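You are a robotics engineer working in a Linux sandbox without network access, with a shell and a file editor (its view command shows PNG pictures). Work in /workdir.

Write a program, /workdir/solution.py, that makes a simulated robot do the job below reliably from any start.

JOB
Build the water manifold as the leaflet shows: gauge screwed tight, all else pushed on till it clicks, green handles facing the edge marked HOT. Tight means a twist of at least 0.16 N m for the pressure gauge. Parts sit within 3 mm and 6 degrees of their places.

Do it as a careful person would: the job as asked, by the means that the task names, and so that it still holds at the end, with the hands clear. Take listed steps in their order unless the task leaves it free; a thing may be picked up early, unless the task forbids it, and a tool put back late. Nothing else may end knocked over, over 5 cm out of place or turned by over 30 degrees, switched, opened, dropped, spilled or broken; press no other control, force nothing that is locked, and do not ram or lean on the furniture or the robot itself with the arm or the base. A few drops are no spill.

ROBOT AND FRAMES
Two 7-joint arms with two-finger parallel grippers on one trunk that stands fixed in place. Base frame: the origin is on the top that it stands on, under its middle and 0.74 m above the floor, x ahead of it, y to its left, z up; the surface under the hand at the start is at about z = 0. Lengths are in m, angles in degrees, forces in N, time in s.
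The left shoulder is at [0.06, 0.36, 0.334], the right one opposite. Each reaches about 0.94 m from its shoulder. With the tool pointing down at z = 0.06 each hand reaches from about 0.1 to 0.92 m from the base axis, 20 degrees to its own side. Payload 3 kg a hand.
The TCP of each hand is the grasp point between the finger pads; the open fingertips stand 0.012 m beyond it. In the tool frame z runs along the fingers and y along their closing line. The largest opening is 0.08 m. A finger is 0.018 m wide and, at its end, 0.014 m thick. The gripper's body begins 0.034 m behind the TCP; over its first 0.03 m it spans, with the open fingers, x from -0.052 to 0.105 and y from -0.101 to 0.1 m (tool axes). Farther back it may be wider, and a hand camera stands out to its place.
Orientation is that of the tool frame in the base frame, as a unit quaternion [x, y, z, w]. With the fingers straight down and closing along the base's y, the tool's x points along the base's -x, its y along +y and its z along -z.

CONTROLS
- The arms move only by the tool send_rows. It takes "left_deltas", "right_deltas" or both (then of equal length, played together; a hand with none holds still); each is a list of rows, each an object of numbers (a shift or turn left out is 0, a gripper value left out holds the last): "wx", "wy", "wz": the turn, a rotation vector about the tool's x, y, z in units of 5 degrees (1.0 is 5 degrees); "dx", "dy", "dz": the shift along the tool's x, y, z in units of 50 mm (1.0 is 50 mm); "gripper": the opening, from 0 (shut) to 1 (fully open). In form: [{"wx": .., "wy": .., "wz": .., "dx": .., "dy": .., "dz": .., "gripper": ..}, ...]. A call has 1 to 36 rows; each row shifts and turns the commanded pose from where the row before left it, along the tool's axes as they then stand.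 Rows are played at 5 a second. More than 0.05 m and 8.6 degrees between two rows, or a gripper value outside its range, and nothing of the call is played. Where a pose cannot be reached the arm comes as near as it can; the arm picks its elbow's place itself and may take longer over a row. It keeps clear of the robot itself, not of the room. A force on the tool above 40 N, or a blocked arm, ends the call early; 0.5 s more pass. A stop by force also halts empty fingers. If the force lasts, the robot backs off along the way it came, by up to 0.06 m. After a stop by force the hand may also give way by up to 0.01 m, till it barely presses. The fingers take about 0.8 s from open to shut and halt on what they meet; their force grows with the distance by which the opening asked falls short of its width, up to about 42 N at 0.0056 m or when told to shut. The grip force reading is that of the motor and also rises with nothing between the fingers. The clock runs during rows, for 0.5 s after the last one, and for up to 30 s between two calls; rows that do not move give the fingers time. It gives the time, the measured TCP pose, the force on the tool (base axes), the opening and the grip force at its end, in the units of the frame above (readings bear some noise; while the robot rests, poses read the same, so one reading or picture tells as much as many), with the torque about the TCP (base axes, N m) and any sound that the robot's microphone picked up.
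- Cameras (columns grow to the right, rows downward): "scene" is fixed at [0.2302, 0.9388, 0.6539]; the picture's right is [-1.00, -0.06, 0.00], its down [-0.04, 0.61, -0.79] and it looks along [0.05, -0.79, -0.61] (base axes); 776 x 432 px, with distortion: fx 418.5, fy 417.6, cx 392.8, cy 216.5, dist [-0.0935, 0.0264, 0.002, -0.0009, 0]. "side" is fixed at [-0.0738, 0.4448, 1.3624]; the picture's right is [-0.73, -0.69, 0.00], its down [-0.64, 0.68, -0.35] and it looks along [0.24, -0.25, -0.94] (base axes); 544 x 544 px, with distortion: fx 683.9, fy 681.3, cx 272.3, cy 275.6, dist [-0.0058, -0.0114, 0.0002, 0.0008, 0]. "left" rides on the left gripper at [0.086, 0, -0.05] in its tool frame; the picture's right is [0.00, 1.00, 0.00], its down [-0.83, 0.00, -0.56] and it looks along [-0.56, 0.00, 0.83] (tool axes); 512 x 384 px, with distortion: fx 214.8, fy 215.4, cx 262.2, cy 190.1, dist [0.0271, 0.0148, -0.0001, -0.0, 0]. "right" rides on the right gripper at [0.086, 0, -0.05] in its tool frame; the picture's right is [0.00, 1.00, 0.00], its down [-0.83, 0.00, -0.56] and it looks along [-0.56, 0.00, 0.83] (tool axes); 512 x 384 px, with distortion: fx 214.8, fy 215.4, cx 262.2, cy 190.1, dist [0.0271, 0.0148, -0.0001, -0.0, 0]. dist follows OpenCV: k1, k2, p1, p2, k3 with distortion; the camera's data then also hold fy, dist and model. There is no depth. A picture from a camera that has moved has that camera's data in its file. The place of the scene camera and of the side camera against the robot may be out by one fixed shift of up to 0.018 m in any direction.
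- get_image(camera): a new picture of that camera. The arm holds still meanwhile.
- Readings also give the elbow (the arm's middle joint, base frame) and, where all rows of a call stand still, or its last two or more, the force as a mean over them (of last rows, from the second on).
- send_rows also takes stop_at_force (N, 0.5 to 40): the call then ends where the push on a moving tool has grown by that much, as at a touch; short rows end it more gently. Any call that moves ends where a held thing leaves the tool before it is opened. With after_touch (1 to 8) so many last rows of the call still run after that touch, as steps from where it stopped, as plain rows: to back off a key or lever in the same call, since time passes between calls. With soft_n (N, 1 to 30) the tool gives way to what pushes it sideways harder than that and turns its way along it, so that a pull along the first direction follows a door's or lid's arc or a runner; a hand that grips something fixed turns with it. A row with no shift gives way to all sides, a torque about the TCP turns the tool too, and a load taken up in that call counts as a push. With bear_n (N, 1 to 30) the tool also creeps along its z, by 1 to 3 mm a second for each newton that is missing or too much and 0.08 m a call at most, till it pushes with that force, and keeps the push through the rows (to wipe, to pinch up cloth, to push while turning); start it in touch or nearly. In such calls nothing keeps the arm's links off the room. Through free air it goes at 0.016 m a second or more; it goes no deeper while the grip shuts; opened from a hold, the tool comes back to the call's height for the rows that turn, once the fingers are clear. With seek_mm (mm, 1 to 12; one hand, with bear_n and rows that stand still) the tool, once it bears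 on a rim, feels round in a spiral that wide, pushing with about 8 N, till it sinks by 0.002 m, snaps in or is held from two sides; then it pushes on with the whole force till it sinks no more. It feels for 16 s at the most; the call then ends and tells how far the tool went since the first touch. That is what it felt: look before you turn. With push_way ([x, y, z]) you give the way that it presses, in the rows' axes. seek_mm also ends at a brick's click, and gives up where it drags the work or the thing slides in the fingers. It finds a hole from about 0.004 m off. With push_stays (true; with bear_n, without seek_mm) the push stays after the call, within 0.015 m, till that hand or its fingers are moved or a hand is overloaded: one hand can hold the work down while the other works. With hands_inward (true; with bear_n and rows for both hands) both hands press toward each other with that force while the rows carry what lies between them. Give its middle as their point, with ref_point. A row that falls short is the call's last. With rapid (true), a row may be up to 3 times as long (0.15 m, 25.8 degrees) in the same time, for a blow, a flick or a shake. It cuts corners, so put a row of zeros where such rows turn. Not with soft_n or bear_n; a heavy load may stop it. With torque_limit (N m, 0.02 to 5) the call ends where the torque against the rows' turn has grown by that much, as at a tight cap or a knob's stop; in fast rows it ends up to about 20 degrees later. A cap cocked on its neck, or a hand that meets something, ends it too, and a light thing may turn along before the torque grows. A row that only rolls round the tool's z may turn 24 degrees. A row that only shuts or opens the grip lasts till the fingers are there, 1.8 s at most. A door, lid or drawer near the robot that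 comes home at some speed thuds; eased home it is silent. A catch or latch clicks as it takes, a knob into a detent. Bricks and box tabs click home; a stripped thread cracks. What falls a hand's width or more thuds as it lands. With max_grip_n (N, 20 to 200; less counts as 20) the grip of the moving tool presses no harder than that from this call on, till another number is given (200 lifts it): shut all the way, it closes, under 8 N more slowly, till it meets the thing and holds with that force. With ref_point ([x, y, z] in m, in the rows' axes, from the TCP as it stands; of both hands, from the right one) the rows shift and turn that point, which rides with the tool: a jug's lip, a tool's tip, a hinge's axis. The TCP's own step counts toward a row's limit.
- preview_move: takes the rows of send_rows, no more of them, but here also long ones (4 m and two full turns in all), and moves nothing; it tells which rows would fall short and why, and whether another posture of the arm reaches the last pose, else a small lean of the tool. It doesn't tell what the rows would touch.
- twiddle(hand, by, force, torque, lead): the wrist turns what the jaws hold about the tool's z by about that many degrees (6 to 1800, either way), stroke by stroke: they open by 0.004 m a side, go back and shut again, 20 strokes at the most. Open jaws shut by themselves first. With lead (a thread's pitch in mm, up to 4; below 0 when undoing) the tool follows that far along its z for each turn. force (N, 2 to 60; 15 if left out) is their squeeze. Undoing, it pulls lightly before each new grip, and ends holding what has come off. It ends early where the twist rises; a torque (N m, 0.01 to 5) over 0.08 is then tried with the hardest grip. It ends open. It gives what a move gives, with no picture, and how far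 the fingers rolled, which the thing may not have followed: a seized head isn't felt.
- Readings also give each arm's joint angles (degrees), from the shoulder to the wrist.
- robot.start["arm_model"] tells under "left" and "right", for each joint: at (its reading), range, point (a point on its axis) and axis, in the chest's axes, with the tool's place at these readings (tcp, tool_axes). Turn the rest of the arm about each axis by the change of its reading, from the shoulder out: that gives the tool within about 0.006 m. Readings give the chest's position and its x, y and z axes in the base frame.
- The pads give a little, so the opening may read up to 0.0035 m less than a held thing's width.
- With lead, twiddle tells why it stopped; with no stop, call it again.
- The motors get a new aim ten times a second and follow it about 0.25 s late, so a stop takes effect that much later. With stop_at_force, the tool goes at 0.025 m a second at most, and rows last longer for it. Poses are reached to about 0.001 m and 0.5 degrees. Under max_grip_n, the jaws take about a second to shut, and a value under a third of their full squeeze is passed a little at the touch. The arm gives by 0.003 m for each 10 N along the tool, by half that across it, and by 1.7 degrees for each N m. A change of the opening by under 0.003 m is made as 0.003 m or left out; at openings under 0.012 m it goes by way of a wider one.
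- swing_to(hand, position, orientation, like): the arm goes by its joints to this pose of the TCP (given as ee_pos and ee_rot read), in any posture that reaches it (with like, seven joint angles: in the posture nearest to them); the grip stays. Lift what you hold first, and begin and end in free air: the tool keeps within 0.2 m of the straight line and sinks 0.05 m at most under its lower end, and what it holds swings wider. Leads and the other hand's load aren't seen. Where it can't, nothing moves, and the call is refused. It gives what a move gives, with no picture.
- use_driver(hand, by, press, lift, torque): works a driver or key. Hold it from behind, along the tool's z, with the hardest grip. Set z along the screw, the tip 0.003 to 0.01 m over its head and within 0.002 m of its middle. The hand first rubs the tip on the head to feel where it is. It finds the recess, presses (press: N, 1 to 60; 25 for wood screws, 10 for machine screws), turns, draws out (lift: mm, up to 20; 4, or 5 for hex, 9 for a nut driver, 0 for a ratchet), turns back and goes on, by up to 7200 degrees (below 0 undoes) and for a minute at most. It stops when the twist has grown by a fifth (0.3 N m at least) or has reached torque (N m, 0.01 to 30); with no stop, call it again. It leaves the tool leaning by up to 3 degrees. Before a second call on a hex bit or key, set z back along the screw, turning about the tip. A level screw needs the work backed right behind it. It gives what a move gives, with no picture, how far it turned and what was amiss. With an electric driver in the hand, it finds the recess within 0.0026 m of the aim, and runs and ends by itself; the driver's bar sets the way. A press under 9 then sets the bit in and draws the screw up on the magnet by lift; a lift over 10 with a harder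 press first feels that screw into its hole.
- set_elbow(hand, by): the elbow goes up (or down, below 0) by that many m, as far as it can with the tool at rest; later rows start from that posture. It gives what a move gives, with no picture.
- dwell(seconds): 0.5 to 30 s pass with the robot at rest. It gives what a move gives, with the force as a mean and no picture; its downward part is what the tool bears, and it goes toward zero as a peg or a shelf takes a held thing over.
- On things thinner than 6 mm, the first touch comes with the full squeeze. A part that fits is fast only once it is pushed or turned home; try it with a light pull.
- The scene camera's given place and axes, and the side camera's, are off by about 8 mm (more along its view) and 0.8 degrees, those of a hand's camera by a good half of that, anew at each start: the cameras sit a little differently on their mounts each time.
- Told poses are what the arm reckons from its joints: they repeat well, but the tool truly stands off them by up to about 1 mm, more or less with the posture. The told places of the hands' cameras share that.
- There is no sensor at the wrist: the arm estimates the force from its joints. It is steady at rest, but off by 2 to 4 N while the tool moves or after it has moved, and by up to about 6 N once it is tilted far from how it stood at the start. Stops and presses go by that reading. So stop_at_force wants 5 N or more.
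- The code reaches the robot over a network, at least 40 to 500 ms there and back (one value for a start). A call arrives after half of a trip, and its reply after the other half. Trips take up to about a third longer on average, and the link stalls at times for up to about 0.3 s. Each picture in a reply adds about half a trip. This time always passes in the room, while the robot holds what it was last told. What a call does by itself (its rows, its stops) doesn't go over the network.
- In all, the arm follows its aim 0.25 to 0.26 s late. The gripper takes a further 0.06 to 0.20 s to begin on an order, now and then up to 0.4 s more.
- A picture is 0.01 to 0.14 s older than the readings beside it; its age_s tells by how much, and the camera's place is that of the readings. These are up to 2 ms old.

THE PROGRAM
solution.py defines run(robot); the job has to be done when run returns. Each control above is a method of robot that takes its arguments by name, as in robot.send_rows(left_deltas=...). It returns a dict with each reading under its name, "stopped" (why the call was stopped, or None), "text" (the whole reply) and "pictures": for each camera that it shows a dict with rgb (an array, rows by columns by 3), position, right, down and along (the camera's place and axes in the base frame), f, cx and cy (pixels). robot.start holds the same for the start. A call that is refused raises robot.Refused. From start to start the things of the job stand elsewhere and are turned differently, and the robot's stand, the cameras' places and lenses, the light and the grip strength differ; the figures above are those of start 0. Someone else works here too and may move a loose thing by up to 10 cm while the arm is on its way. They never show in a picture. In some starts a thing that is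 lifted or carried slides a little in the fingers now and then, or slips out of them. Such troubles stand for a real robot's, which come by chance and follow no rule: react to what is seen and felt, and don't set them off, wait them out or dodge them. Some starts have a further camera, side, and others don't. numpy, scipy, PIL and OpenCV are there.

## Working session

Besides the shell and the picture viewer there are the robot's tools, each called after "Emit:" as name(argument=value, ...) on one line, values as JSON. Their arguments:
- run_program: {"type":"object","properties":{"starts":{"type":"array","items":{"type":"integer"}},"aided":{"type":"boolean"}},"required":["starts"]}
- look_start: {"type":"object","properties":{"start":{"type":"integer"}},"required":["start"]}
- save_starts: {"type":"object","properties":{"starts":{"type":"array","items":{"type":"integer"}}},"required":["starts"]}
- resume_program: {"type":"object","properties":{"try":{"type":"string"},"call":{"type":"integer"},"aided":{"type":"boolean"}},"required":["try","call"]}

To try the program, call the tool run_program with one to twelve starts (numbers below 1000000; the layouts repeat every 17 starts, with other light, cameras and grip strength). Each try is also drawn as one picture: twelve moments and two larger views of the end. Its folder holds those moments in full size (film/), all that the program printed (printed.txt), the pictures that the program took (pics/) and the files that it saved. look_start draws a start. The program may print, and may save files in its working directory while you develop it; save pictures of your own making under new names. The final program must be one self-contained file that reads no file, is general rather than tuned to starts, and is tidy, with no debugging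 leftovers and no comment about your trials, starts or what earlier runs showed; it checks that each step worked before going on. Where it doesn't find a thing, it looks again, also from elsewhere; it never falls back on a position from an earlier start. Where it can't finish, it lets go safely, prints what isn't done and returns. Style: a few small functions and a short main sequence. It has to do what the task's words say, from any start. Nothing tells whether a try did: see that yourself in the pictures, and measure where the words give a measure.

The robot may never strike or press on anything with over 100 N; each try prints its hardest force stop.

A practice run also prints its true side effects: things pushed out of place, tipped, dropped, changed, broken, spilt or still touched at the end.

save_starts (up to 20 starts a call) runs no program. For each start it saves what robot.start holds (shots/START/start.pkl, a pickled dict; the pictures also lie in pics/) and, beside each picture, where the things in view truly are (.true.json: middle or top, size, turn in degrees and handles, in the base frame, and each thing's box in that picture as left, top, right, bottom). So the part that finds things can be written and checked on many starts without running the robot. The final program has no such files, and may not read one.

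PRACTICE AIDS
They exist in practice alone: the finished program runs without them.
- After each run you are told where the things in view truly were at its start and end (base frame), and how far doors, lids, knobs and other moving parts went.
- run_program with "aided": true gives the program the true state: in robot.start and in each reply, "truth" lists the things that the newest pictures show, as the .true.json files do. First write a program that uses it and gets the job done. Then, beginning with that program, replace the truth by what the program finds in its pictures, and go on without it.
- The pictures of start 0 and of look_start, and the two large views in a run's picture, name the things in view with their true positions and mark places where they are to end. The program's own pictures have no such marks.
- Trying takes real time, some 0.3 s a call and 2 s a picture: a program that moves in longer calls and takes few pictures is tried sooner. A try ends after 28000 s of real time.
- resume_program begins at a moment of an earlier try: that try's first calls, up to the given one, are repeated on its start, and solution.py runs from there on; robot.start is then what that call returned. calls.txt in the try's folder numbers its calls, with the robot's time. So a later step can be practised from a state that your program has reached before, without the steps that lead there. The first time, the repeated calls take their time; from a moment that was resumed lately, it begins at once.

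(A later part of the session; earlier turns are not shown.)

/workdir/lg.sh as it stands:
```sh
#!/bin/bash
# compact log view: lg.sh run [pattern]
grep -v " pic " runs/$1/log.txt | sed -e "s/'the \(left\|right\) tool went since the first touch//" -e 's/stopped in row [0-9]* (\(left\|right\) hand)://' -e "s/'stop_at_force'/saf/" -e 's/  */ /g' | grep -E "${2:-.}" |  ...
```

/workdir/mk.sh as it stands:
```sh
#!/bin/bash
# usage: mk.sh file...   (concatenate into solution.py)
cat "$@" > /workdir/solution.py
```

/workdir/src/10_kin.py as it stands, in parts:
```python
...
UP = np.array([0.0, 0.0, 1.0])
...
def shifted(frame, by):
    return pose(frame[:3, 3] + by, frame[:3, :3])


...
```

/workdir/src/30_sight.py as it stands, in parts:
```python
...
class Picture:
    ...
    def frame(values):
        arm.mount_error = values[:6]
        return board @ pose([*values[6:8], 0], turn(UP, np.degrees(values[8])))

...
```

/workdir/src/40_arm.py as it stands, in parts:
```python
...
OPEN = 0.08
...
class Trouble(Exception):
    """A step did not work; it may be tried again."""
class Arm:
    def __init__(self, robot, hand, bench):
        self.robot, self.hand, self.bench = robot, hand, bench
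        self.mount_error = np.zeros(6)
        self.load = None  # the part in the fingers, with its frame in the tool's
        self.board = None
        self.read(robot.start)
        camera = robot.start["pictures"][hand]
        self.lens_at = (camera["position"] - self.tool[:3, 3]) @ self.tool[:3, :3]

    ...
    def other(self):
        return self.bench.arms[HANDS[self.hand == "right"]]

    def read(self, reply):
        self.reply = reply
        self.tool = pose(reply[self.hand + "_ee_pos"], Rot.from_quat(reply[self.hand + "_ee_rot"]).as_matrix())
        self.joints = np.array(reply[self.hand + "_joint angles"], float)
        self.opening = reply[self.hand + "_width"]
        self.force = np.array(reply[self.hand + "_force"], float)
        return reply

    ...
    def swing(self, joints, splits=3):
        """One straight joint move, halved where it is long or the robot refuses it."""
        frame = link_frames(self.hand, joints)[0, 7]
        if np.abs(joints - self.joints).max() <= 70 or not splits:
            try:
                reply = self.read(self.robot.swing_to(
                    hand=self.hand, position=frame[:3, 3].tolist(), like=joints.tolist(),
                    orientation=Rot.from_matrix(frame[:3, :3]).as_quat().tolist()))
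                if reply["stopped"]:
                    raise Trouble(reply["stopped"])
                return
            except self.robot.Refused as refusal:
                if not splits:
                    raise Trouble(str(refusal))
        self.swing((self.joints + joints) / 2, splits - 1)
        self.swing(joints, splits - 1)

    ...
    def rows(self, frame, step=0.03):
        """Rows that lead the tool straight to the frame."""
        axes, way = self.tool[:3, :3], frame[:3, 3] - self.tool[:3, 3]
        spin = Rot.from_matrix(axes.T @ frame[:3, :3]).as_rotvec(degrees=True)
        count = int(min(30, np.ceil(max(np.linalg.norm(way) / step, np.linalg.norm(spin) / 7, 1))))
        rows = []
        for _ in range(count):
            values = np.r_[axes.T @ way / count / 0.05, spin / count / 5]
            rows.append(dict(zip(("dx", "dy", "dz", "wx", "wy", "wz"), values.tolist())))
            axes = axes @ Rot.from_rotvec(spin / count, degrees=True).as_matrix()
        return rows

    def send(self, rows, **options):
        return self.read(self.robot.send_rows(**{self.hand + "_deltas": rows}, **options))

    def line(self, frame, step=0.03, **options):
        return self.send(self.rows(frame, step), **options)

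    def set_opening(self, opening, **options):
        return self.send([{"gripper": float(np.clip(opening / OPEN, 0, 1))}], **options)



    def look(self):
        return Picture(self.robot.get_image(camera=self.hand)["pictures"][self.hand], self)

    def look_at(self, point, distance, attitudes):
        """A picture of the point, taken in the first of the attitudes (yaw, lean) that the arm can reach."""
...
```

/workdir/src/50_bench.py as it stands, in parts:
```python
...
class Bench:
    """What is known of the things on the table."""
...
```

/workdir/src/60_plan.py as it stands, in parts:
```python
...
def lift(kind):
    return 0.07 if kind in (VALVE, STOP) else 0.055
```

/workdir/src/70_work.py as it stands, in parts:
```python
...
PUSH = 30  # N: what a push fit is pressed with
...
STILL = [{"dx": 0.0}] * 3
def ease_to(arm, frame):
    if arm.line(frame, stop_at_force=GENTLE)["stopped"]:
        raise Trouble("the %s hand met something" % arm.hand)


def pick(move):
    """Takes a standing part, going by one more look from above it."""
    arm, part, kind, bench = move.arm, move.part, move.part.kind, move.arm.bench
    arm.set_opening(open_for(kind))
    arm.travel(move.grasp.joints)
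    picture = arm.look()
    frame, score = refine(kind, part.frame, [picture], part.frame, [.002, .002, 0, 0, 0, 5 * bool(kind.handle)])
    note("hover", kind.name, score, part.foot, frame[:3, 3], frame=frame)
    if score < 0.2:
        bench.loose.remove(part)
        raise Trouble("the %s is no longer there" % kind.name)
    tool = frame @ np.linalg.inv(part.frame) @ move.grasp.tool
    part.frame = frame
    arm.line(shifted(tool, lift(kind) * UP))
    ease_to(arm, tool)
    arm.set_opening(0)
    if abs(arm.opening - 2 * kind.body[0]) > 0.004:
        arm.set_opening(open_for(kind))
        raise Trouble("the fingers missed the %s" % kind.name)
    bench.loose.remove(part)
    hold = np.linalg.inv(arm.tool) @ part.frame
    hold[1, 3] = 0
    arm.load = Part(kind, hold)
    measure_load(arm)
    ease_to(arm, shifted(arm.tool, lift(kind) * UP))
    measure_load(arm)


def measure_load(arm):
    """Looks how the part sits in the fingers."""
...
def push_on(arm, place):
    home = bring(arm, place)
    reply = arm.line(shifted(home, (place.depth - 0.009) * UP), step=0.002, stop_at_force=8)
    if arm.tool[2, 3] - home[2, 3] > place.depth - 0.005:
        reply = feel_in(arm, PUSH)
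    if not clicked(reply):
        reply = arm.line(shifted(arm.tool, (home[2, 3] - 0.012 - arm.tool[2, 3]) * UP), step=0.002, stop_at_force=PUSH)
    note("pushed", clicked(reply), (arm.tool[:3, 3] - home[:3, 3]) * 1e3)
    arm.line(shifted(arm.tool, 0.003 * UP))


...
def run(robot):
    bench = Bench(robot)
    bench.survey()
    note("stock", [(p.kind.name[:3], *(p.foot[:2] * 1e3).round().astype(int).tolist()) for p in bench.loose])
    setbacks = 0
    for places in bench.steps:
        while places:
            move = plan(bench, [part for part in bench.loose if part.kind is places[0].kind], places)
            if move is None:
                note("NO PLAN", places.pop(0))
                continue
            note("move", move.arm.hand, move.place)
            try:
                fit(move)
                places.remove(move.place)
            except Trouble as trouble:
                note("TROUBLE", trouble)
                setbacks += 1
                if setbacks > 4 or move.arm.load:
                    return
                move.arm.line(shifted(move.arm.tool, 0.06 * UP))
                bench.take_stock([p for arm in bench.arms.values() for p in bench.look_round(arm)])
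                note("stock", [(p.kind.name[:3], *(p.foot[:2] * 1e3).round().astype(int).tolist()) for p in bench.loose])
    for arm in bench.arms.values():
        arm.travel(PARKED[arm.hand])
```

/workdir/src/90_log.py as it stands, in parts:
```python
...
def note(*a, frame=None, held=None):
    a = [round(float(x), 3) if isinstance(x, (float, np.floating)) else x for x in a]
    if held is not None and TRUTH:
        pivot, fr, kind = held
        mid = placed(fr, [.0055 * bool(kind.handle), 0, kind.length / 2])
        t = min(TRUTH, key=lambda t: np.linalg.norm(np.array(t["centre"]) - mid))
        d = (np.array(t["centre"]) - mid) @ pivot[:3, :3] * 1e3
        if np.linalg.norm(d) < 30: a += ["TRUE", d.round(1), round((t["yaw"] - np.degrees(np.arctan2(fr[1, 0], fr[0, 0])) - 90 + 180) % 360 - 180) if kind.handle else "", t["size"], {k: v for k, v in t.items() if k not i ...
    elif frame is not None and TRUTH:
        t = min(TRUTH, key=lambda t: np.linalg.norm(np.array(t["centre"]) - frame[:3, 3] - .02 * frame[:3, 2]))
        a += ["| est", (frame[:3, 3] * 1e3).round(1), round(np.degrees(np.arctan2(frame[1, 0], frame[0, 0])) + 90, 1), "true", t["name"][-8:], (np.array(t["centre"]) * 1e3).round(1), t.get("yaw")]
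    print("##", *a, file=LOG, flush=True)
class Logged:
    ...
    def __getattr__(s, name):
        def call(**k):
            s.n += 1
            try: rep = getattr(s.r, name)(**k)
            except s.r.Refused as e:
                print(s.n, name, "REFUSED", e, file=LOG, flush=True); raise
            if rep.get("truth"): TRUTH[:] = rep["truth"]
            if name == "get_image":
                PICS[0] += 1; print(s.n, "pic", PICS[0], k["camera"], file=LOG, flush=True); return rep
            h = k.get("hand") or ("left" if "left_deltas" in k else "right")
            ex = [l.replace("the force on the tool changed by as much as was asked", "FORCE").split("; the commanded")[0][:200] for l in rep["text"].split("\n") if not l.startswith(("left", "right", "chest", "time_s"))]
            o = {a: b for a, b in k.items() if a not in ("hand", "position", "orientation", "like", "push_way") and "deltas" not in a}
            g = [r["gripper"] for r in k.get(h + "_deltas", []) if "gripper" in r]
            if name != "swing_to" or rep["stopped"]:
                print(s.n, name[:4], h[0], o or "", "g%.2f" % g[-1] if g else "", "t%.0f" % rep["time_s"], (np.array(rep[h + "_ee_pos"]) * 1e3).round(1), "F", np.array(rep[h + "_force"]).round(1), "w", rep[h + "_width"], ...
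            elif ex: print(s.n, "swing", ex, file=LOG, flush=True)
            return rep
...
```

```bash
cd /workdir; sed -i "s/-e 's\/  \*\/ \/g'/-e 's\/  *\/ \/g' -e \"s\/'stops so far[^']*'\/\/\"/" lg.sh; cat lg.sh | tail -1; ./lg.sh 015_start2 | grep -v "swing \[\]" | awk '/move .* valve/{p=1} /move .* arrestor/{p=0} p' | grep -vE "g0\.|fitted" | cut -c1-175 | head -90
```

```text
grep -v " pic " runs/$1/log.txt | sed -e "s/'the \(left\|right\) tool went since the first touch//" -e 's/stopped in row [0-9]* (\(left\|right\) hand)://' -e "s/'stop_at_force'/saf/" -e 's/  */ /g' -e "s/'stops so far[^']*'//" | grep -E "${2:-.}" | cut -c1-${3:-200}
## move right valve on cold port 2
## hover valve 0.325 [0.096 0.074 0. ] [0.094 0.074 0. ] | est [93.6 73.7 0. ] -66.5 true ed valve [88. 75. 30.] -95.0
142 send r t375 [ 93.8 73.2 118.1] F [ 0.2 0.2 -1.3] w 0.0424 0.1 
143 send r {saf: 12} t378 [93.5 74.2 48. ] F [-0.1 0.4 0.4] w 0.0424 0.1 
## load 0.289 [ 0.632 -0.475 -2.313] [-0. 2.072 -4.171] TRUE [ 0.9 2.8 -0. ] -29 [0.027, 0.038, 0.06] {'tilt': 0, 'foot_top_z': [0.0, 0.06]}
146 send r {saf: 12} t384 [ 93.4 73.6 117.2] F [-0.5 1.1 -1.8] w 0.0256 37.2 
## load 0.321 [ 0.334 -0.43 -0.567] [ 0. -1.455 2.834] TRUE [ 0.7 2.5 -0.2] -29 [0.027, 0.038, 0.06] {'tilt': 0, 'foot_top_z': [0.069, 0.129]}
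## load 0.318 [-0.019 -0.615 -2.749] [ 0. 4.97 -8.936] TRUE [1.2 2.4 0.3] -29 [0.027, 0.038, 0.06] {'tilt': 0, 'foot_top_z': [0.109, 0.169]}
151 send r {saf: 12} t392 [363.1 276.3 131.8] F [ 0.6 0.5 -1.3] w 0.0256 36.8 
152 send r {saf: 8} t394 [364.4 276.4 120.1] F [-2.4 0.9 3.7] w 0.0256 37.5 
153 send r {saf: 30} t397 [364.5 277.3 113.2] F [-0.2 2.2 1. ] w 0.0256 37.1 [' FORCE']
## pushed False [1.067 0.941 5.201]
154 send r t398 [363.7 276.8 113.5] F [ 1.1 4.1 -5. ] w 0.0256 36.3 
156 send r t401 [364.2 275.8 164.2] F [ 0.1 -0.1 -1.5] w 0.0416 0.0 
## move left valve on cold port 3
## hover valve 0.377 [ 0.389 -0.115 0. ] [ 0.389 -0.115 0. ] | est [ 389.3 -114.6 0. ] 260.1 true ed valve [ 383. -114. 30.] -99.0
162 send l t410 [ 390.3 -114.8 118.1] F [-2.2 -1.4 -0.5] w 0.0424 0.1 
163 send l {saf: 12} t414 [ 389.4 -114.9 48.3] F [-2.2 0.3 2.7] w 0.0424 0.0 
## load 0.379 [ 0.185 -1.274 -2.191] [ 0. 4.025 -2.326] TRUE [-0.1 -1.2 0. ] 1 [0.027, 0.038, 0.06] {'tilt': 1, 'foot_top_z': [0.0, 0.061]}
166 send l {saf: 12} t420 [ 388.5 -114.1 117.6] F [-1.3 -0.3 -0.5] w 0.026 36.9 
## load 0.421 [ 0.534 -1.058 -1.144] [ 0. -0.538 -2.028] TRUE [-0.1 -0.8 -0.3] 1 [0.027, 0.038, 0.06] {'tilt': 1, 'foot_top_z': [0.069, 0.13]}
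## load 0.381 [ 1.466 -0.882 -1.371] [ 0. -0.819 -0.894] TRUE [ 1. -0.6 0.7] 1 [0.027, 0.038, 0.06] {'tilt': 1, 'foot_top_z': [0.109, 0.17]}
171 send l {saf: 12} t427 [363.7 218.9 131. ] F [ 0. -0.6 0.6] w 0.026 37.1 
172 send l {saf: 8} t430 [363.5 218.8 119.9] F [-1.3 -0.3 5.5] w 0.026 37.3 
173 send l {saf: 30} t432 [364.1 218.9 110.8] F [-2.2 1. 3.9] w 0.026 36.6 [' FORCE']
## pushed False [ 1.069 -0.001 2.5 ]
174 send l t433 [363.3 219.4 111.9] F [ 1.5 1. -4.8] w 0.026 36.8 
176 send l t436 [363.3 218.8 162.8] F [-2.6 -0.9 1.4] w 0.042 0.0 
## move left valve on cold port 4
## hover valve 0.374 [ 0.391 -0.06 0. ] [ 0.391 -0.059 0. ] | est [391.2 -59.5 0. ] 268.7 true ed valve [385. -59. 30.] -91.0
181 send l t442 [390.8 -58.8 117.1] F [-1.5 0.7 1.2] w 0.042 0.1 
182 send l {saf: 12} t445 [391.5 -59.6 48.9] F [-0.9 -0.7 3. ] w 0.042 0.1 
## load 0.369 [ 1.403 -0.996 -3.169] [-0. 1.09 -1.409] TRUE [-0.4 -0.8 -0. ] 0 [0.027, 0.038, 0.06] {'tilt': 0, 'foot_top_z': [0.0, 0.06]}
185 send l {saf: 12} t451 [391.2 -60.2 118.4] F [-0.5 0.6 -0.3] w 0.0256 37.3 
## load 0.425 [ 0.582 -0.751 -1.342] [-0. -0.118 -1.756] TRUE [-0.4 -0.1 0.7] 0 [0.027, 0.038, 0.06] {'tilt': 0, 'foot_top_z': [0.07, 0.13]}
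## load 0.396 [ 1.024 -0.84 -1.363] [ 0. -1.467 -0.989] TRUE [-0.4 0.1 -0.1] 0 [0.027, 0.038, 0.06] {'tilt': 0, 'foot_top_z': [0.109, 0.169]}
190 send l {saf: 12} t458 [363.2 160.6 131.9] F [-2.5 -1. 0.7] w 0.0256 37.2 
191 send l {saf: 8} t460 [363.8 160.7 120.8] F [-1.4 0.7 6. ] w 0.0256 37.1 
192 send l {saf: 30} t464 [364.9 160.7 107. ] F [2.7 3.3 2.7] w 0.0256 36.7 ['heard: snap', ' FORCE']
## pushed True [ 1.301 -0.051 -2.1 ]
193 send l t464 [363.4 160.9 107.4] F [ 4.4 0.9 -9.6] w 0.0256 37.5 
195 send l t467 [363.7 160.9 158.9] F [-1.7 -0.4 0.6] w 0.0416 0.1 
## move right valve on hot port 2
## hover valve 0.343 [ 0.167 -0.043 0. ] [ 0.166 -0.043 0. ] | est [165.9 -43.2 0. ] -50.7 true ed valve [161. -44. 30.] -71.0
202 send r t478 [167.1 -43.6 117.2] F [ 0.1 0.8 -0.2] w 0.0416 0.0 
203 send r {saf: 12} t482 [165.2 -43.4 48.5] F [0.1 0.4 0.9] w 0.0416 0.1 
## load 0.349 [-1.07 -0.333 -1.208] [0. 2.729 4.634] TRUE [ 0.4 2.6 -0. ] -20 [0.027, 0.038, 0.06] {'tilt': 0, 'foot_top_z': [0.0, 0.06]}
206 send r {saf: 12} t488 [164.6 -43.5 118.2] F [-1.8 0.4 -4.2] w 0.026 37.0 
## load 0.32 [-1.144 -0.461 -1.377] [-0. 2.547 -7.2 ] TRUE [0.5 1.5 0.3] -20 [0.027, 0.038, 0.06] {'tilt': 0, 'foot_top_z': [0.07, 0.13]}
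## load 0.376 [ 0.026 -1.237 -2.77 ] [0. 0.954 4.304] TRUE [ 0.8 1.2 -1.3] -16 [0.027, 0.038, 0.06] {'tilt': 1, 'foot_top_z': [0.107, 0.168]}
212 send r {saf: 12} t498 [267.4 276.1 131.4] F [ 0. -0.6 -0.1] w 0.0256 36.9 
213 send r {saf: 8} t500 [267.4 276.7 121.1] F [-0.4 0. 5.7] w 0.0256 37.1 
214 send r {saf: 30} t503 [268.5 277.3 104. ] F [-4.4 -5.9 21.6] w 0.0264 37.2 ['heard: snap']
## pushed True [ 1.549 1.101 -4.497]
215 send r t504 [268.5 277.2 103.9] F [-3.2 -2.2 14.5] w 0.026 36.7 
217 send r t507 [268.8 276.2 145.5] F [ 0.9 0. -2.2] w 0.042 0.0 
## move right valve on hot port 4
## hover valve 0.384 [ 0.304 -0.12 0. ] [ 0.304 -0.121 0. ] | est [ 303.5 -120.7 0. ] -88.6 true ed valve [ 298. -120. 30.] -89.0
223 send r t515 [ 303.8 -120.2 118.3] F [ 0.5 -0.6 -1.3] w 0.042 0.1 
224 send r {saf: 12} t519 [ 303.8 -121.5 47.3] F [ 0.1 -0.3 0. ] w 0.042 0.1 
## load 0.379 [-0.163 -0.611 -2.901] [-0. 3.489 0.69 ] TRUE [-0.1 0.3 -0. ] 0 [0.027, 0.038, 0.06] {'tilt': 1, 'foot_top_z': [0.0, 0.06]}
227 send r {saf: 12} t525 [ 303.3 -121.9 117.5] F [ 0.3 0.7 -3.2] w 0.026 36.9 
## load 0.39 [ 0.065 -0.361 -2.932] [0. 1.182 0.458] TRUE [ 0.1 0. -0.3] 0 [0.027, 0.038, 0.06] {'tilt': 1, 'foot_top_z': [0.07, 0.131]}
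## load 0.436 [ 0.495 -0.594 -1.852] [ 0. -0.806 1.633] TRUE [ 0.7 -0.1 0.5] 0 [0.027, 0.038, 0.06] {'tilt': 1, 'foot_top_z': [0.109, 0.169]}
232 send r {saf: 12} t532 [267.5 160.2 130.8] F [ 0. 0.2 -2. ] w 0.026 36.9 
233 send r {saf: 8} t534 [267. 160.7 119.2] F [-0.2 -2.1 3.9] w 0.026 36.8 
234 send r {saf: 30} t537 [268.8 161.6 103.1] F [-1.9 -5.9 21.3] w 0.0264 36.8 ['heard: snap']
## pushed True [ 1.575 1.094 -4.099]
235 send r t538 [268.7 161.5 103.1] F [ 0.9 -2. 12.9] w 0.0264 37.5 
237 send r t541 [267. 160.2 145.3] F [ 0.1 0.7 -1.4] w 0.0424 0.2 
## move right valve on hot port 5
## hover valve 0.384 [ 0.298 -0.047 0. ] [ 0.298 -0.047 0. ] | est [297.5 -47.5 0. ] -68.9 true ed valve [292. -49. 30.] -71.0
243 send r t548 [297.6 -46.9 119.4] F [-0.2 0. 0.1] w 0.0424 0.2 
244 send r {saf: 12} t552 [297.6 -47.5 47.7] F [-0.5 -1.3 0. ] w 0.0424 0.1 
## load 0.389 [-0.045 -0.137 -1.014] [ 0. -1.258 2.398] TRUE [ 0.2 0.6 -0. ] 1 [0.027, 0.038, 0.06] {'tilt': 0, 'foot_top_z': [0.0, 0.06]}
247 send r {saf: 12} t557 [297.5 -47.7 117.3] F [-0.5 0.7 -4.1] w 0.0256 36.8 
## load 0.417 [-0.583 -0.132 -4.438] [ 0. -3.995 2.408] TRUE [ 0.3 0.7 -4.6] 1 [0.027, 0.038, 0.06] {'tilt': 2, 'foot_top_z': [0.065, 0.126]}
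## load 0.382 [ 0.274 -0.479 -4.745] [ 0. -3.892 1.969] TRUE [ 0.2 0.8 -4.3] 1 [0.027, 0.038, 0.06] {'tilt': 2, 'foot_top_z': [0.104, 0.165]}
252 send r {saf: 12} t564 [267.9 102.7 131.6] F [-0.6 -1. -1.1] w 0.0256 36.5 
253 send r {saf: 8} t566 [267.5 102.7 120.3] F [-2.1 1.2 3.4] w 0.0256 36.7 
254 send r {saf: 30} t570 [269. 104.4 107. ] F [-4.7 -6.4 30.6] w 0.0256 36.3 ['heard: snap']
## pushed True [ 1.752 1.916 -0.7 ]
255 send r t571 [268.9 104.3 107. ] F [-3.1 -3.4 22.8] w 0.0256 37.0 
257 send r t573 [268. 103. 145.3] F [ 0.3 -0.4 -1.3] w 0.0416 0.0 
```

```bash
cd /workdir; ./lg.sh 015_start6 | awk '/move right valve on cold port 3/{p=1} /move left valve on cold port 4/{p=0} p' | tail -8;  ./lg.sh 015_start6 | tail -16;  ./lg.sh 015_start3 "TROUB|NO PLAN|pushed|REFUS" | tr '\n' ';'
```

```text
141 send r {saf: 12} t375 [363.2 218.6 131. ] F [ 0.6 -0.2 -0.6] w 0.0256 39.3 
142 send r {saf: 8} t377 [363. 218.9 119.3] F [-1. -0.2 4.3] w 0.0256 39.5 
143 send r {saf: 30} t381 [363.4 219.1 110.5] F [-0.3 -0.6 1.4] w 0.0256 38.7 [' FORCE']
## pushed False [1.095 0.377 3.2 ]
144 send r t382 [362.9 218.7 110.7] F [ 1.3 2.4 -5.3] w 0.0256 38.9 
145 send r g0.52 t383 [363. 218.7 110.7] F [0.5 0.1 0.4] w 0.0416 0.0 
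146 send r t384 [363. 218.4 161.7] F [-0.6 0.1 -0.2] w 0.0416 0.1 
## fitted valve on cold port 3 0.338
288 send r t618 [266. 160.5 146.4] F [-0.4 -0.5 -0.7] w 0.042 0.0 
## fitted valve on hot port 4 0.375
## move left valve on hot port 5
290 send l g0.52 t620 [290.2 734.5 365.8] F [ 1. -0.7 2.1] w 0.0416 0.1 
## hover valve 0.366 [ 0.253 -0.135 0. ] [ 0.253 -0.135 0. ] | est [ 253.3 -135.3 0. ] 259.3 true ed valve [ 248. -135. 30.] -100.0
295 send l t630 [ 253.5 -135.1 118.9] F [0.3 0.3 1. ] w 0.0416 0.0 
296 send l {saf: 12} t634 [ 253.5 -134.8 47.8] F [-1.1 -0.3 2.6] w 0.0416 0.1 
297 send l g0.00 t635 [ 253.5 -134.7 47.8] F [-1. -0.3 2.6] w 0.0256 39.0 
## load 0.349 [ 0.449 -0.262 -0.703] [-0. 0.363 0.246] TRUE [ 0.6 -0.9 0. ] 1 [0.027, 0.038, 0.06] {'tilt': 0, 'foot_top_z': [0.0, 0.06]}
299 send l {saf: 12} t640 [ 252.9 -136.2 117.5] F [-1.7 0.1 1.5] w 0.0256 39.0 
## load 0.356 [ 0.558 -0.587 -0.477] [-0. -0.263 -1.152] TRUE [ 0.6 -0.1 0.3] 1 [0.027, 0.038, 0.06] {'tilt': 0, 'foot_top_z': [0.07, 0.13]}
302 swing_to REFUSED it found no way there; nothing moved
305 swing_to REFUSED it found no way there; nothing moved
306 swing_to REFUSED it found no way there; nothing moved
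## TROUBLE it found no way there; nothing moved
cpu 61
## pushed True [ 1.009 -0.753 -0.2 ];## pushed True [-0.148 -0.511 0.001];122 swing_to REFUSED it found no way there; nothing moved;127 swing_to REFUSED it found no way there; nothing moved;## pushed True [ 2.097 -0.629 0.4 ];## pushed True [-0.634 -0.21 -0.2 ];## pushed False [0.557 0.675 3.598];## pushed True [ 0.319 -0.345 -0.1 ];## pushed True [0.458 0.166 0.302];## pushed False [0.162 0.877 3.701];## pushed True [ 1.343 -1.154 -0.498];## pushed True [-0.775 -0.199 -0.3 ];## pushed True [-0.474 -0.36 0.002];## pushed True [ 1.126 -0.312 -1.199];## pushed True [ 1.515 -0.487 -1.1 ];## pushed True [ 1.115 -0.454 -0.798];## pushed True [ 0.962 0.003 -1.195];## pushed True [ 1.057 -0.262 -0.5 ];## pushed True [ 0.706 -0.858 -0.794];
```

```bash
cd /workdir; sed -n '138,145p' runs/015_start6/calls.txt | cut -c1-150; cat > x1.py <<'EOF'

def run(robot):
    b = Bench(robot); a = b.arms["right"]
    for k in range(20):
        d = a.tool[:3, :3].T @ (-0.001 * UP) / 0.05
        a.send([dict(zip(("dx", "dy", "dz"), d.tolist()))] + STILL)
        if abs(a.force[2]) > 33: break
EOF
sed -i 's/camera = robot.start\["pictures"\]\[hand\]/camera = (robot.start["pictures"].get(hand) or robot.get_image(camera=hand)["pictures"][hand])/' src/40_arm.py
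./mk.sh src/[0-7]*.py x1.py src/90_log.py
```

```text
138 370.2 s swing_to
139 371.8 s swing_to
140 372.0 s get_image
141 375.0 s send_rows
142 377.1 s send_rows
143 380.8 s send_rows
144 381.7 s send_rows
145 383.2 s send_rows
```

Emit:
resume_program(try="015_start6", call=142)

```text
start 6: the program ran to its end; ended at 408 s after 22 calls; force stops 0; side effects: manifold cold valve2 is still touched; picture: runs/016_start6/film.png
truly, at the start (base frame, m): copper hammer arrestor middle [0.235, -0.195, 0.053], turned -98.0 degrees; green-handled valve middle [0.099, 0.022, 0.03], turned -129.0 degrees; red pipe stub middle [0.23, 0.58, 0.05], turned -90.0 degrees; brass end stop middle [0.207, 0.459, 0.015], turned -119.0 degrees; green-handled valve middle [0.156, -0.124, 0.03], turned -117.0 degrees; red pipe stub middle [0.285, 0.53, 0.05], turned -90.0 degrees; green-handled valve middle [0.262, -0.048, 0.03], turned -77.0 degrees; red pipe stub middle [0.34, 0.58, 0.05], turned -90.0 degrees; brass end stop middle [0.261, 0.468, 0.015], turned -101.0 degrees; copper hammer arrestor middle [0.3, -0.195, 0.053], turned -98.0 degrees; green-handled valve middle [0.248, -0.135, 0.03], turned -100.0 degrees; blue pipe stub middle [0.23, 0.53, 0.05], turned -90.0 degrees; green-handled valve middle [0.347, -0.063, 0.03], turned -70.0 degrees; blue pipe stub middle [0.285, 0.58, 0.05], turned -90.0 degrees; green-handled valve middle [0.437, -0.086, 0.03], turned -69.0 degrees; blue pipe stub middle [0.34, 0.53, 0.05], turned -90.0 degrees
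truly, at the end (base frame, m): copper hammer arrestor middle [0.235, -0.195, 0.053], turned -98.0 degrees; green-handled valve middle [0.099, 0.022, 0.03], turned -129.0 degrees; red pipe stub middle [0.23, 0.58, 0.05], turned -90.0 degrees; brass end stop middle [0.207, 0.459, 0.015], turned -119.0 degrees; green-handled valve middle [0.156, -0.124, 0.03], turned -117.0 degrees; red pipe stub middle [0.285, 0.53, 0.05], turned -90.0 degrees; green-handled valve middle [0.262, -0.048, 0.03], turned -77.0 degrees; red pipe stub middle [0.34, 0.58, 0.05], turned -90.0 degrees; brass end stop middle [0.267, 0.219, 0.075], turned -41.0 degrees; copper hammer arrestor middle [0.3, -0.195, 0.053], turned -98.0 degrees; green-handled valve middle [0.248, -0.135, 0.03], turned -100.0 degrees; blue pipe stub middle [0.23, 0.53, 0.05], turned -90.0 degrees; green-handled valve middle [0.358, 0.219, 0.091], turned -89.0 degrees; blue pipe stub middle [0.285, 0.58, 0.05], turned -90.0 degrees; green-handled valve middle [0.358, 0.277, 0.09], turned -90.0 degrees; blue pipe stub middle [0.34, 0.53, 0.05], turned -90.0 degrees
```

```bash
cd /workdir; ./lg.sh 016_start6
```

```text
3 send r t379 [363.2 219.2 118.6] F [-1.1 -2.3 5.6] w 0.0256 38.6 
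4 send r t381 [363.1 219.3 118.5] F [-1.6 -1.1 6.2] w 0.0256 39.0 
5 send r t382 [363.4 219.6 115.8] F [-0.8 -1. 3.8] w 0.0256 39.1 
6 send r t384 [363.4 219. 114.4] F [-0.8 -1. 4.1] w 0.0256 38.8 
7 send r t385 [363.1 219. 113.8] F [ 0.7 -0.2 3.8] w 0.0256 38.9 
8 send r t387 [363.2 219.1 113.7] F [-0.6 -1. 5.2] w 0.0256 39.2 
9 send r t388 [363.1 219.1 113.3] F [ 0.5 -0.9 5.9] w 0.0256 39.2 
10 send r t390 [363.4 219.2 113.1] F [-1.2 -2.5 8.5] w 0.0256 39.5 
11 send r t391 [363.3 219.1 113.1] F [ 0.2 -2. 8.7] w 0.0256 38.9 
12 send r t393 [363.3 219.1 112.8] F [ 0. -2.4 10.2] w 0.0256 39.6 
13 send r t394 [363.2 219.2 112.2] F [-0.4 -3.2 12. ] w 0.0256 38.8 
14 send r t396 [363.3 219.2 111.9] F [-0.5 -4.1 14. ] w 0.0256 38.9 
15 send r t397 [363.4 219.3 111.8] F [-0.8 -4.4 14.5] w 0.0256 39.3 
16 send r t399 [363.5 219.2 111.4] F [-1.4 -4.8 16.1] w 0.0256 39.7 
17 send r t400 [363.6 219.1 111.3] F [-2. -4. 17.6] w 0.0256 38.5 
18 send r t402 [363.7 219.3 111.2] F [-2.6 -7.2 20.2] w 0.0256 38.4 
19 send r t403 [363.8 219.2 111.1] F [-3.1 -6.2 21.8] w 0.0256 38.8 
20 send r t405 [363.8 219.4 110.9] F [-3.8 -9.3 24.3] w 0.0256 39.2 
21 send r t406 [363.7 219.5 110.9] F [-3.8 -9.4 24.1] w 0.0256 39.7 
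22 send r t408 [363.9 219.3 108.1] F [-3.1 -7.7 20.2] w 0.0256 38.5 ['heard: snap']
cpu 0
```

```bash
cd /workdir; python - <<'EOF'
s=open('src/40_arm.py').read()
s=s.replace('''        self.joints = np.array(reply''','''        self.aim = self.tool  # the commanded frame, from which rows count
        self.joints = np.array(reply''')
s=s.replace('''        axes, way = self.tool[:3, :3], frame[:3, 3] - self.tool[:3, 3]''','''        axes, way = self.aim[:3, :3], frame[:3, 3] - self.aim[:3, 3]''')
s=s.replace('''        return self.send(self.rows(frame, step), **options)
''','''        reply = self.send(self.rows(frame, step), **options)
        if not reply["stopped"]:
            self.aim = frame
        return reply
''')
s=s.replace('''        return self.send([{"gripper": float(np.clip(opening / OPEN, 0, 1))}], **options)



''','''        aim = self.aim
        self.send([{"gripper": float(np.clip(opening / OPEN, 0, 1))}], **options)
        self.aim = aim

''')
s=s.replace('''                if reply["stopped"]:
                    raise Trouble(reply["stopped"])
                return
            except self.robot.Refused as refusal:
''','''                if reply["stopped"]:
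                    raise Trouble(reply["stopped"])
                self.aim = frame
                return
            except self.robot.Refused as refusal:
                note("REF", self.hand, self.joints.round().tolist(), joints.round().tolist(), self.other.joints.round().tolist())
''')
open('src/40_arm.py','w').write(s)
s=open('src/70_work.py').read()
s=s.replace('''        reply = arm.line(shifted(arm.tool, (home[2, 3] - 0.012 - arm.tool[2, 3]) * UP), step=0.002, stop_at_force=PUSH)
''','''        along = arm.tool[:3, 2]
        give = 0.00015 * 38 * (along * (along @ -UP) - UP)
        reply = arm.line(shifted(arm.tool, (home[2, 3] - 0.002 - arm.tool[2, 3]) * UP + give), step=0.002, stop_at_force=35)
''')
s=s.replace('''                if setbacks > 4 or move.arm.load:
                    return
''','''                if move.arm.opening < 0.005:
                    move.arm.load = None
                    places.remove(move.place)
                    move.arm.set_opening(OPEN)
                    for _ in range(2):
                        move.arm.look()
                        move.arm.line(shifted(move.arm.tool, 0.04 * UP))
                    for yaw in (0, 90, -90):
                        move.arm.look_at(move.part.foot, 0.18, [(yaw, 30), (yaw, 15)])
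                    note("DROP", [t for t in TRUTH if t.get("tilt", 0) > 3])
                    continue
                if setbacks > 3 or move.arm.load:
                    return
''')
s=s.replace('''    measure_load(arm)
    ease_to(arm, shifted(arm.tool, lift(kind) * UP))
''','''    measure_load(arm)
    ease_to(arm, shifted(arm.aim, lift(kind) * UP))
''')
open('src/70_work.py','w').write(s)
s=open('src/90_log.py').read()
s=s.replace('''t["size"], {k: v for k, v in t.items() if k not in ("name", "centre", "yaw", "size", "box")} or ""]''','''"tilt", t.get("tilt")]''')
s=s.replace('''"chest", "time_s"))]''','''"chest", "time_s", "stops so far"))]''')
s=s.replace('''            if rep.get("truth"): TRUTH[:] = rep["truth"]
''','''            if rep.get("truth"): TRUTH[:] = rep["truth"]; SAVE.append((s.n, name, rep["truth"])); pickle.dump(SAVE, open("truth.pkl", "wb"))
''')
open('src/90_log.py','w').write(s)
EOF
./mk.sh src/[0-9]*.py; python -c "import solution"
```

```text
(no output)
```

Emit:
run_program(starts=[7,8,9,12,35,36], aided=true)

```text
start 7: the program ran to its end; ended at 140 s after 66 calls; force stops 0; side effects: none; picture: runs/017_start7/film.png
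truly, at the start (base frame, m): copper hammer arrestor middle [0.235, -0.195, 0.053], turned -98.0 degrees; green-handled valve middle [0.096, 0.025, 0.03], turned -71.0 degrees; red pipe stub middle [0.23, 0.58, 0.05], turned -90.0 degrees; brass end stop middle [0.201, 0.446, 0.015], turned -130.0 degrees; green-handled valve middle [0.109, -0.105, 0.03], turned -117.0 degrees; red pipe stub middle [0.285, 0.53, 0.05], turned -90.0 degrees; green-handled valve middle [0.193, -0.052, 0.03], turned -121.0 degrees; red pipe stub middle [0.34, 0.58, 0.05], turned -90.0 degrees; brass end stop middle [0.26, 0.455, 0.015], turned -63.0 degrees; copper hammer arrestor middle [0.3, -0.195, 0.053], turned -98.0 degrees; green-handled valve middle [0.291, -0.058, 0.03], turned -77.0 degrees; blue pipe stub middle [0.23, 0.53, 0.05], turned -90.0 degrees; green-handled valve middle [0.392, -0.058, 0.03], turned -89.0 degrees; blue pipe stub middle [0.285, 0.58, 0.05], turned -90.0 degrees; green-handled valve middle [0.282, -0.12, 0.03], turned -68.0 degrees; blue pipe stub middle [0.34, 0.53, 0.05], turned -90.0 degrees
truly, at the end (base frame, m): copper hammer arrestor middle [0.235, -0.195, 0.053], turned -98.0 degrees; green-handled valve middle [0.096, 0.025, 0.03], turned -71.0 degrees; red pipe stub middle [0.23, 0.58, 0.05], turned -90.0 degrees; brass end stop middle [0.201, 0.446, 0.015], turned -130.0 degrees; green-handled valve middle [0.109, -0.105, 0.03], turned -117.0 degrees; red pipe stub middle [0.285, 0.53, 0.05], turned -90.0 degrees; green-handled valve middle [0.193, -0.052, 0.03], turned -121.0 degrees; red pipe stub middle [0.34, 0.58, 0.05], turned -90.0 degrees; brass end stop middle [0.26, 0.455, 0.015], turned -63.0 degrees; copper hammer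 arrestor middle [0.3, -0.195, 0.053], turned -98.0 degrees; green-handled valve middle [0.291, -0.058, 0.03], turned -77.0 degrees; blue pipe stub middle [0.23, 0.53, 0.05], turned -90.0 degrees; green-handled valve middle [0.392, -0.058, 0.03], turned -89.0 degrees; blue pipe stub middle [0.285, 0.58, 0.05], turned -90.0 degrees; green-handled valve middle [0.282, -0.12, 0.03], turned -68.0 degrees; blue pipe stub middle [0.34, 0.53, 0.05], turned -90.0 degrees
CRASH (joints)
    ~~~~~~~~~~~^^^^^^^^
  File "solution.py", line 739, in travel
    for joints in self.route(goal)[1:]:
                  ~~~~~~~~~~^^^^^^
  File "solution.py", line 697, in route
    raise Trouble("no free way for the %s arm" % self.hand)
<run_path>.Trouble: no free way for the left arm

start 8: the program ran to its end; ended at 823 s after 430 calls; force stops 0; side effects: none; picture: runs/017_start8/film.png
truly, at the start (base frame, m): copper hammer arrestor middle [0.235, -0.195, 0.053], turned -98.0 degrees; green-handled valve middle [0.091, 0.036, 0.03], turned -101.0 degrees; red pipe stub middle [0.23, 0.58, 0.05], turned -90.0 degrees; brass end stop middle [0.212, 0.462, 0.015], turned -95.0 degrees; green-handled valve middle [0.136, -0.058, 0.03], turned -55.0 degrees; red pipe stub middle [0.285, 0.53, 0.05], turned -90.0 degrees; green-handled valve middle [0.199, -0.082, 0.03], turned -88.0 degrees; red pipe stub middle [0.34, 0.58, 0.05], turned -90.0 degrees; brass end stop middle [0.267, 0.451, 0.015], turned -90.0 degrees; copper hammer arrestor middle [0.3, -0.195, 0.053], turned -98.0 degrees; green-handled valve middle [0.289, -0.123, 0.03], turned -71.0 degrees; blue pipe stub middle [0.23, 0.53, 0.05], turned -90.0 degrees; green-handled valve middle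 [0.47, -0.07, 0.03], turned -88.0 degrees; blue pipe stub middle [0.285, 0.58, 0.05], turned -90.0 degrees; green-handled valve middle [0.39, -0.116, 0.03], turned -66.0 degrees; blue pipe stub middle [0.34, 0.53, 0.05], turned -90.0 degrees
truly, at the end (base frame, m): copper hammer arrestor middle [0.267, 0.335, 0.113], turned -98.0 degrees; green-handled valve middle [0.262, 0.28, 0.09], turned -121.0 degrees; red pipe stub middle [0.266, 0.104, 0.15], turned -135.0 degrees; brass end stop middle [0.212, 0.462, 0.015], turned -95.0 degrees; green-handled valve middle [0.261, 0.161, 0.09], turned -92.0 degrees; red pipe stub middle [0.266, 0.162, 0.15], turned -119.0 degrees; green-handled valve middle [0.358, 0.219, 0.09], turned -89.0 degrees; red pipe stub middle [0.265, 0.277, 0.15], turned -120.0 degrees; brass end stop middle [0.267, 0.045, 0.075], turned 150.0 degrees; copper hammer arrestor middle [0.363, 0.335, 0.113], turned -98.0 degrees; green-handled valve middle [0.357, 0.161, 0.09], turned -89.0 degrees; blue pipe stub middle [0.362, 0.161, 0.15], turned -135.0 degrees; green-handled valve middle [0.261, 0.103, 0.09], turned -92.0 degrees; blue pipe stub middle [0.364, 0.219, 0.15], turned -150.0 degrees; green-handled valve middle [0.357, 0.277, 0.09], turned -90.0 degrees; blue pipe stub middle [0.363, 0.277, 0.15], turned -150.0 degrees

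start 9: the program ran to its end; ended at 475 s after 187 calls; force stops 0; side effects: manifold cold valve2 is still touched; picture: runs/017_start9/film.png
truly, at the start (base frame, m): copper hammer arrestor middle [0.235, -0.195, 0.053], turned -98.0 degrees; green-handled valve middle [0.148, 0.034, 0.03], turned -92.0 degrees; red pipe stub middle [0.23, 0.58, 0.05], turned -90.0 degrees; brass end stop middle [0.222, 0.437, 0.015], turned -99.0 degrees; green-handled valve middle [0.203, -0.053, 0.03], turned -116.0 degrees; red pipe stub middle [0.285, 0.53, 0.05], turned -90.0 degrees; green-handled valve middle [0.289, -0.066, 0.03], turned -79.0 degrees; red pipe stub middle [0.34, 0.58, 0.05], turned -90.0 degrees; brass end stop middle [0.298, 0.436, 0.015], turned -75.0 degrees; copper hammer arrestor middle [0.3, -0.195, 0.053], turned -98.0 degrees; green-handled valve middle [0.276, -0.126, 0.03], turned -100.0 degrees; blue pipe stub middle [0.23, 0.53, 0.05], turned -90.0 degrees; green-handled valve middle [0.464, -0.021, 0.03], turned -125.0 degrees; blue pipe stub middle [0.285, 0.58, 0.05], turned -90.0 degrees; green-handled valve middle [0.442, -0.109, 0.03], turned -114.0 degrees; blue pipe stub middle [0.34, 0.53, 0.05], turned -90.0 degrees
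truly, at the end (base frame, m): copper hammer arrestor middle [0.235, -0.195, 0.053], turned -98.0 degrees; green-handled valve middle [0.148, 0.034, 0.03], turned -92.0 degrees; red pipe stub middle [0.23, 0.58, 0.05], turned -90.0 degrees; brass end stop middle [0.267, 0.045, 0.075], turned 171.0 degrees; green-handled valve middle [0.203, -0.053, 0.03], turned -116.0 degrees; red pipe stub middle [0.285, 0.53, 0.05], turned -90.0 degrees; green-handled valve middle [0.289, -0.066, 0.03], turned -79.0 degrees; red pipe stub middle [0.34, 0.58, 0.05], turned -90.0 degrees; brass end stop middle [0.267, 0.219, 0.075], turned 15.0 degrees; copper hammer arrestor middle [0.3, -0.195, 0.053], turned -98.0 degrees; green-handled valve middle [0.276, -0.126, 0.03], turned -100.0 degrees; blue pipe stub middle [0.23, 0.53, 0.05], turned -90.0 degrees; green-handled valve middle [0.464, -0.022, 0.1], turned -125.0 degrees; blue pipe stub middle [0.285, 0.58, 0.05], turned -90.0 degrees; green-handled valve middle [0.358, 0.278, 0.091], turned -91.0 degrees; blue pipe stub middle [0.34, 0.53, 0.05], turned -90.0 degrees

start 12: the program ran to its end; ended at 798 s after 397 calls; force stops 1, the hardest at 40 N; side effects: none; picture: runs/017_start12/film.png
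truly, at the start (base frame, m): copper hammer arrestor middle [0.235, -0.195, 0.053], turned -98.0 degrees; green-handled valve middle [0.126, -0.051, 0.03], turned -126.0 degrees; red pipe stub middle [0.23, 0.58, 0.05], turned -90.0 degrees; brass end stop middle [0.211, 0.472, 0.015], turned -86.0 degrees; green-handled valve middle [0.2, -0.096, 0.03], turned -104.0 degrees; red pipe stub middle [0.285, 0.53, 0.05], turned -90.0 degrees; green-handled valve middle [0.263, -0.067, 0.03], turned -96.0 degrees; red pipe stub middle [0.34, 0.58, 0.05], turned -90.0 degrees; brass end stop middle [0.281, 0.437, 0.015], turned -62.0 degrees; copper hammer arrestor middle [0.3, -0.195, 0.053], turned -98.0 degrees; green-handled valve middle [0.263, -0.123, 0.03], turned -119.0 degrees; blue pipe stub middle [0.23, 0.53, 0.05], turned -90.0 degrees; green-handled valve middle [0.455, -0.075, 0.03], turned -122.0 degrees; blue pipe stub middle [0.285, 0.58, 0.05], turned -90.0 degrees; green-handled valve middle [0.351, -0.092, 0.03], turned -83.0 degrees; blue pipe stub middle [0.34, 0.53, 0.05], turned -90.0 degrees
truly, at the end (base frame, m): copper hammer arrestor middle [0.267, 0.335, 0.113], turned -98.0 degrees; green-handled valve middle [0.261, 0.277, 0.09], turned -89.0 degrees; red pipe stub middle [0.266, 0.104, 0.15], turned -135.0 degrees; brass end stop middle [0.211, 0.472, 0.015], turned -86.0 degrees; green-handled valve middle [0.357, 0.219, 0.09], turned -90.0 degrees; red pipe stub middle [0.266, 0.162, 0.15], turned -120.0 degrees; green-handled valve middle [0.261, 0.161, 0.09], turned -90.0 degrees; red pipe stub middle [0.266, 0.278, 0.15], turned -120.0 degrees; brass end stop middle [0.267, 0.045, 0.075], turned 177.0 degrees; copper hammer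 arrestor middle [0.363, 0.335, 0.113], turned -99.0 degrees; green-handled valve middle [0.261, 0.103, 0.09], turned -90.0 degrees; blue pipe stub middle [0.362, 0.162, 0.15], turned -135.0 degrees; green-handled valve middle [0.357, 0.277, 0.09], turned -90.0 degrees; blue pipe stub middle [0.364, 0.277, 0.15], turned -151.0 degrees; green-handled valve middle [0.357, 0.161, 0.09], turned -91.0 degrees; blue pipe stub middle [0.362, 0.22, 0.15], turned -151.0 degrees

start 35: the program ran to its end; ended at 838 s after 430 calls; force stops 1, the hardest at 41 N; side effects: none; picture: runs/017_start35/film.png
truly, at the start (base frame, m): copper hammer arrestor middle [0.235, -0.195, 0.053], turned -98.0 degrees; green-handled valve middle [0.132, -0.027, 0.03], turned -58.0 degrees; red pipe stub middle [0.23, 0.58, 0.05], turned -90.0 degrees; brass end stop middle [0.244, 0.461, 0.015], turned -90.0 degrees; green-handled valve middle [0.105, -0.108, 0.03], turned -62.0 degrees; red pipe stub middle [0.285, 0.53, 0.05], turned -90.0 degrees; green-handled valve middle [0.231, -0.053, 0.03], turned -95.0 degrees; red pipe stub middle [0.34, 0.58, 0.05], turned -90.0 degrees; brass end stop middle [0.303, 0.458, 0.015], turned -65.0 degrees; copper hammer arrestor middle [0.3, -0.195, 0.053], turned -98.0 degrees; green-handled valve middle [0.297, -0.062, 0.03], turned -70.0 degrees; blue pipe stub middle [0.23, 0.53, 0.05], turned -90.0 degrees; green-handled valve middle [0.477, -0.054, 0.03], turned -62.0 degrees; blue pipe stub middle [0.285, 0.58, 0.05], turned -90.0 degrees; green-handled valve middle [0.408, -0.115, 0.03], turned -72.0 degrees; blue pipe stub middle [0.34, 0.53, 0.05], turned -90.0 degrees
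truly, at the end (base frame, m): copper hammer arrestor middle [0.267, 0.335, 0.113], turned -98.0 degrees; green-handled valve middle [0.261, 0.277, 0.09], turned -89.0 degrees; red pipe stub middle [0.267, 0.103, 0.15], turned -136.0 degrees; brass end stop middle [0.267, 0.045, 0.076], turned 150.0 degrees; green-handled valve middle [0.261, 0.103, 0.09], turned -89.0 degrees; red pipe stub middle [0.266, 0.161, 0.15], turned -120.0 degrees; green-handled valve middle [0.358, 0.219, 0.09], turned -90.0 degrees; red pipe stub middle [0.266, 0.277, 0.15], turned -120.0 degrees; brass end stop middle [0.267, 0.219, 0.075], turned 24.0 degrees; copper hammer arrestor middle [0.363, 0.335, 0.113], turned -99.0 degrees; green-handled valve middle [0.261, 0.161, 0.09], turned -91.0 degrees; blue pipe stub middle [0.363, 0.162, 0.15], turned -135.0 degrees; green-handled valve middle [0.357, 0.161, 0.09], turned -91.0 degrees; blue pipe stub middle [0.364, 0.218, 0.15], turned -151.0 degrees; green-handled valve middle [0.357, 0.277, 0.09], turned -90.0 degrees; blue pipe stub middle [0.363, 0.277, 0.15], turned -151.0 degrees

start 36: the program ran to its end; ended at 866 s after 428 calls; force stops 3, the hardest at 45 N; side effects: none; picture: runs/017_start36/film.png
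truly, at the start (base frame, m): copper hammer arrestor middle [0.235, -0.195, 0.053], turned -98.0 degrees; green-handled valve middle [0.088, 0.075, 0.03], turned -95.0 degrees; red pipe stub middle [0.23, 0.58, 0.05], turned -90.0 degrees; brass end stop middle [0.23, 0.439, 0.015], turned -130.0 degrees; green-handled valve middle [0.161, -0.044, 0.03], turned -71.0 degrees; red pipe stub middle [0.285, 0.53, 0.05], turned -90.0 degrees; green-handled valve middle [0.292, -0.049, 0.03], turned -71.0 degrees; red pipe stub middle [0.34, 0.58, 0.05], turned -90.0 degrees; brass end stop middle [0.31, 0.465, 0.015], turned -97.0 degrees; copper hammer arrestor middle [0.3, -0.195, 0.053], turned -98.0 degrees; green-handled valve middle [0.298, -0.12, 0.03], turned -89.0 degrees; blue pipe stub middle [0.23, 0.53, 0.05], turned -90.0 degrees; green-handled valve middle [0.385, -0.059, 0.03], turned -91.0 degrees; blue pipe stub middle [0.285, 0.58, 0.05], turned -90.0 degrees; green-handled valve middle [0.383, -0.114, 0.03], turned -99.0 degrees; blue pipe stub middle [0.34, 0.53, 0.05], turned -90.0 degrees
truly, at the end (base frame, m): copper hammer arrestor middle [0.267, 0.335, 0.113], turned -98.0 degrees; green-handled valve middle [0.261, 0.277, 0.09], turned -91.0 degrees; red pipe stub middle [0.178, 0.225, 0.008], turned -170.0 degrees; brass end stop middle [0.267, 0.045, 0.075], turned 140.0 degrees; green-handled valve middle [0.357, 0.277, 0.09], turned -91.0 degrees; red pipe stub middle [0.266, 0.161, 0.15], turned -120.0 degrees; green-handled valve middle [0.262, 0.103, 0.09], turned -95.0 degrees; red pipe stub middle [0.267, 0.277, 0.15], turned -112.0 degrees; brass end stop middle [0.267, 0.219, 0.075], turned -7.0 degrees; copper hammer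 arrestor middle [0.363, 0.335, 0.113], turned -99.0 degrees; green-handled valve middle [0.261, 0.161, 0.09], turned -90.0 degrees; blue pipe stub middle [0.362, 0.161, 0.15], turned -136.0 degrees; green-handled valve middle [0.357, 0.161, 0.09], turned -92.0 degrees; blue pipe stub middle [0.362, 0.216, 0.151], turned -151.0 degrees; green-handled valve middle [0.357, 0.218, 0.09], turned -89.0 degrees; blue pipe stub middle [0.364, 0.277, 0.15], turned -151.0 degrees
```

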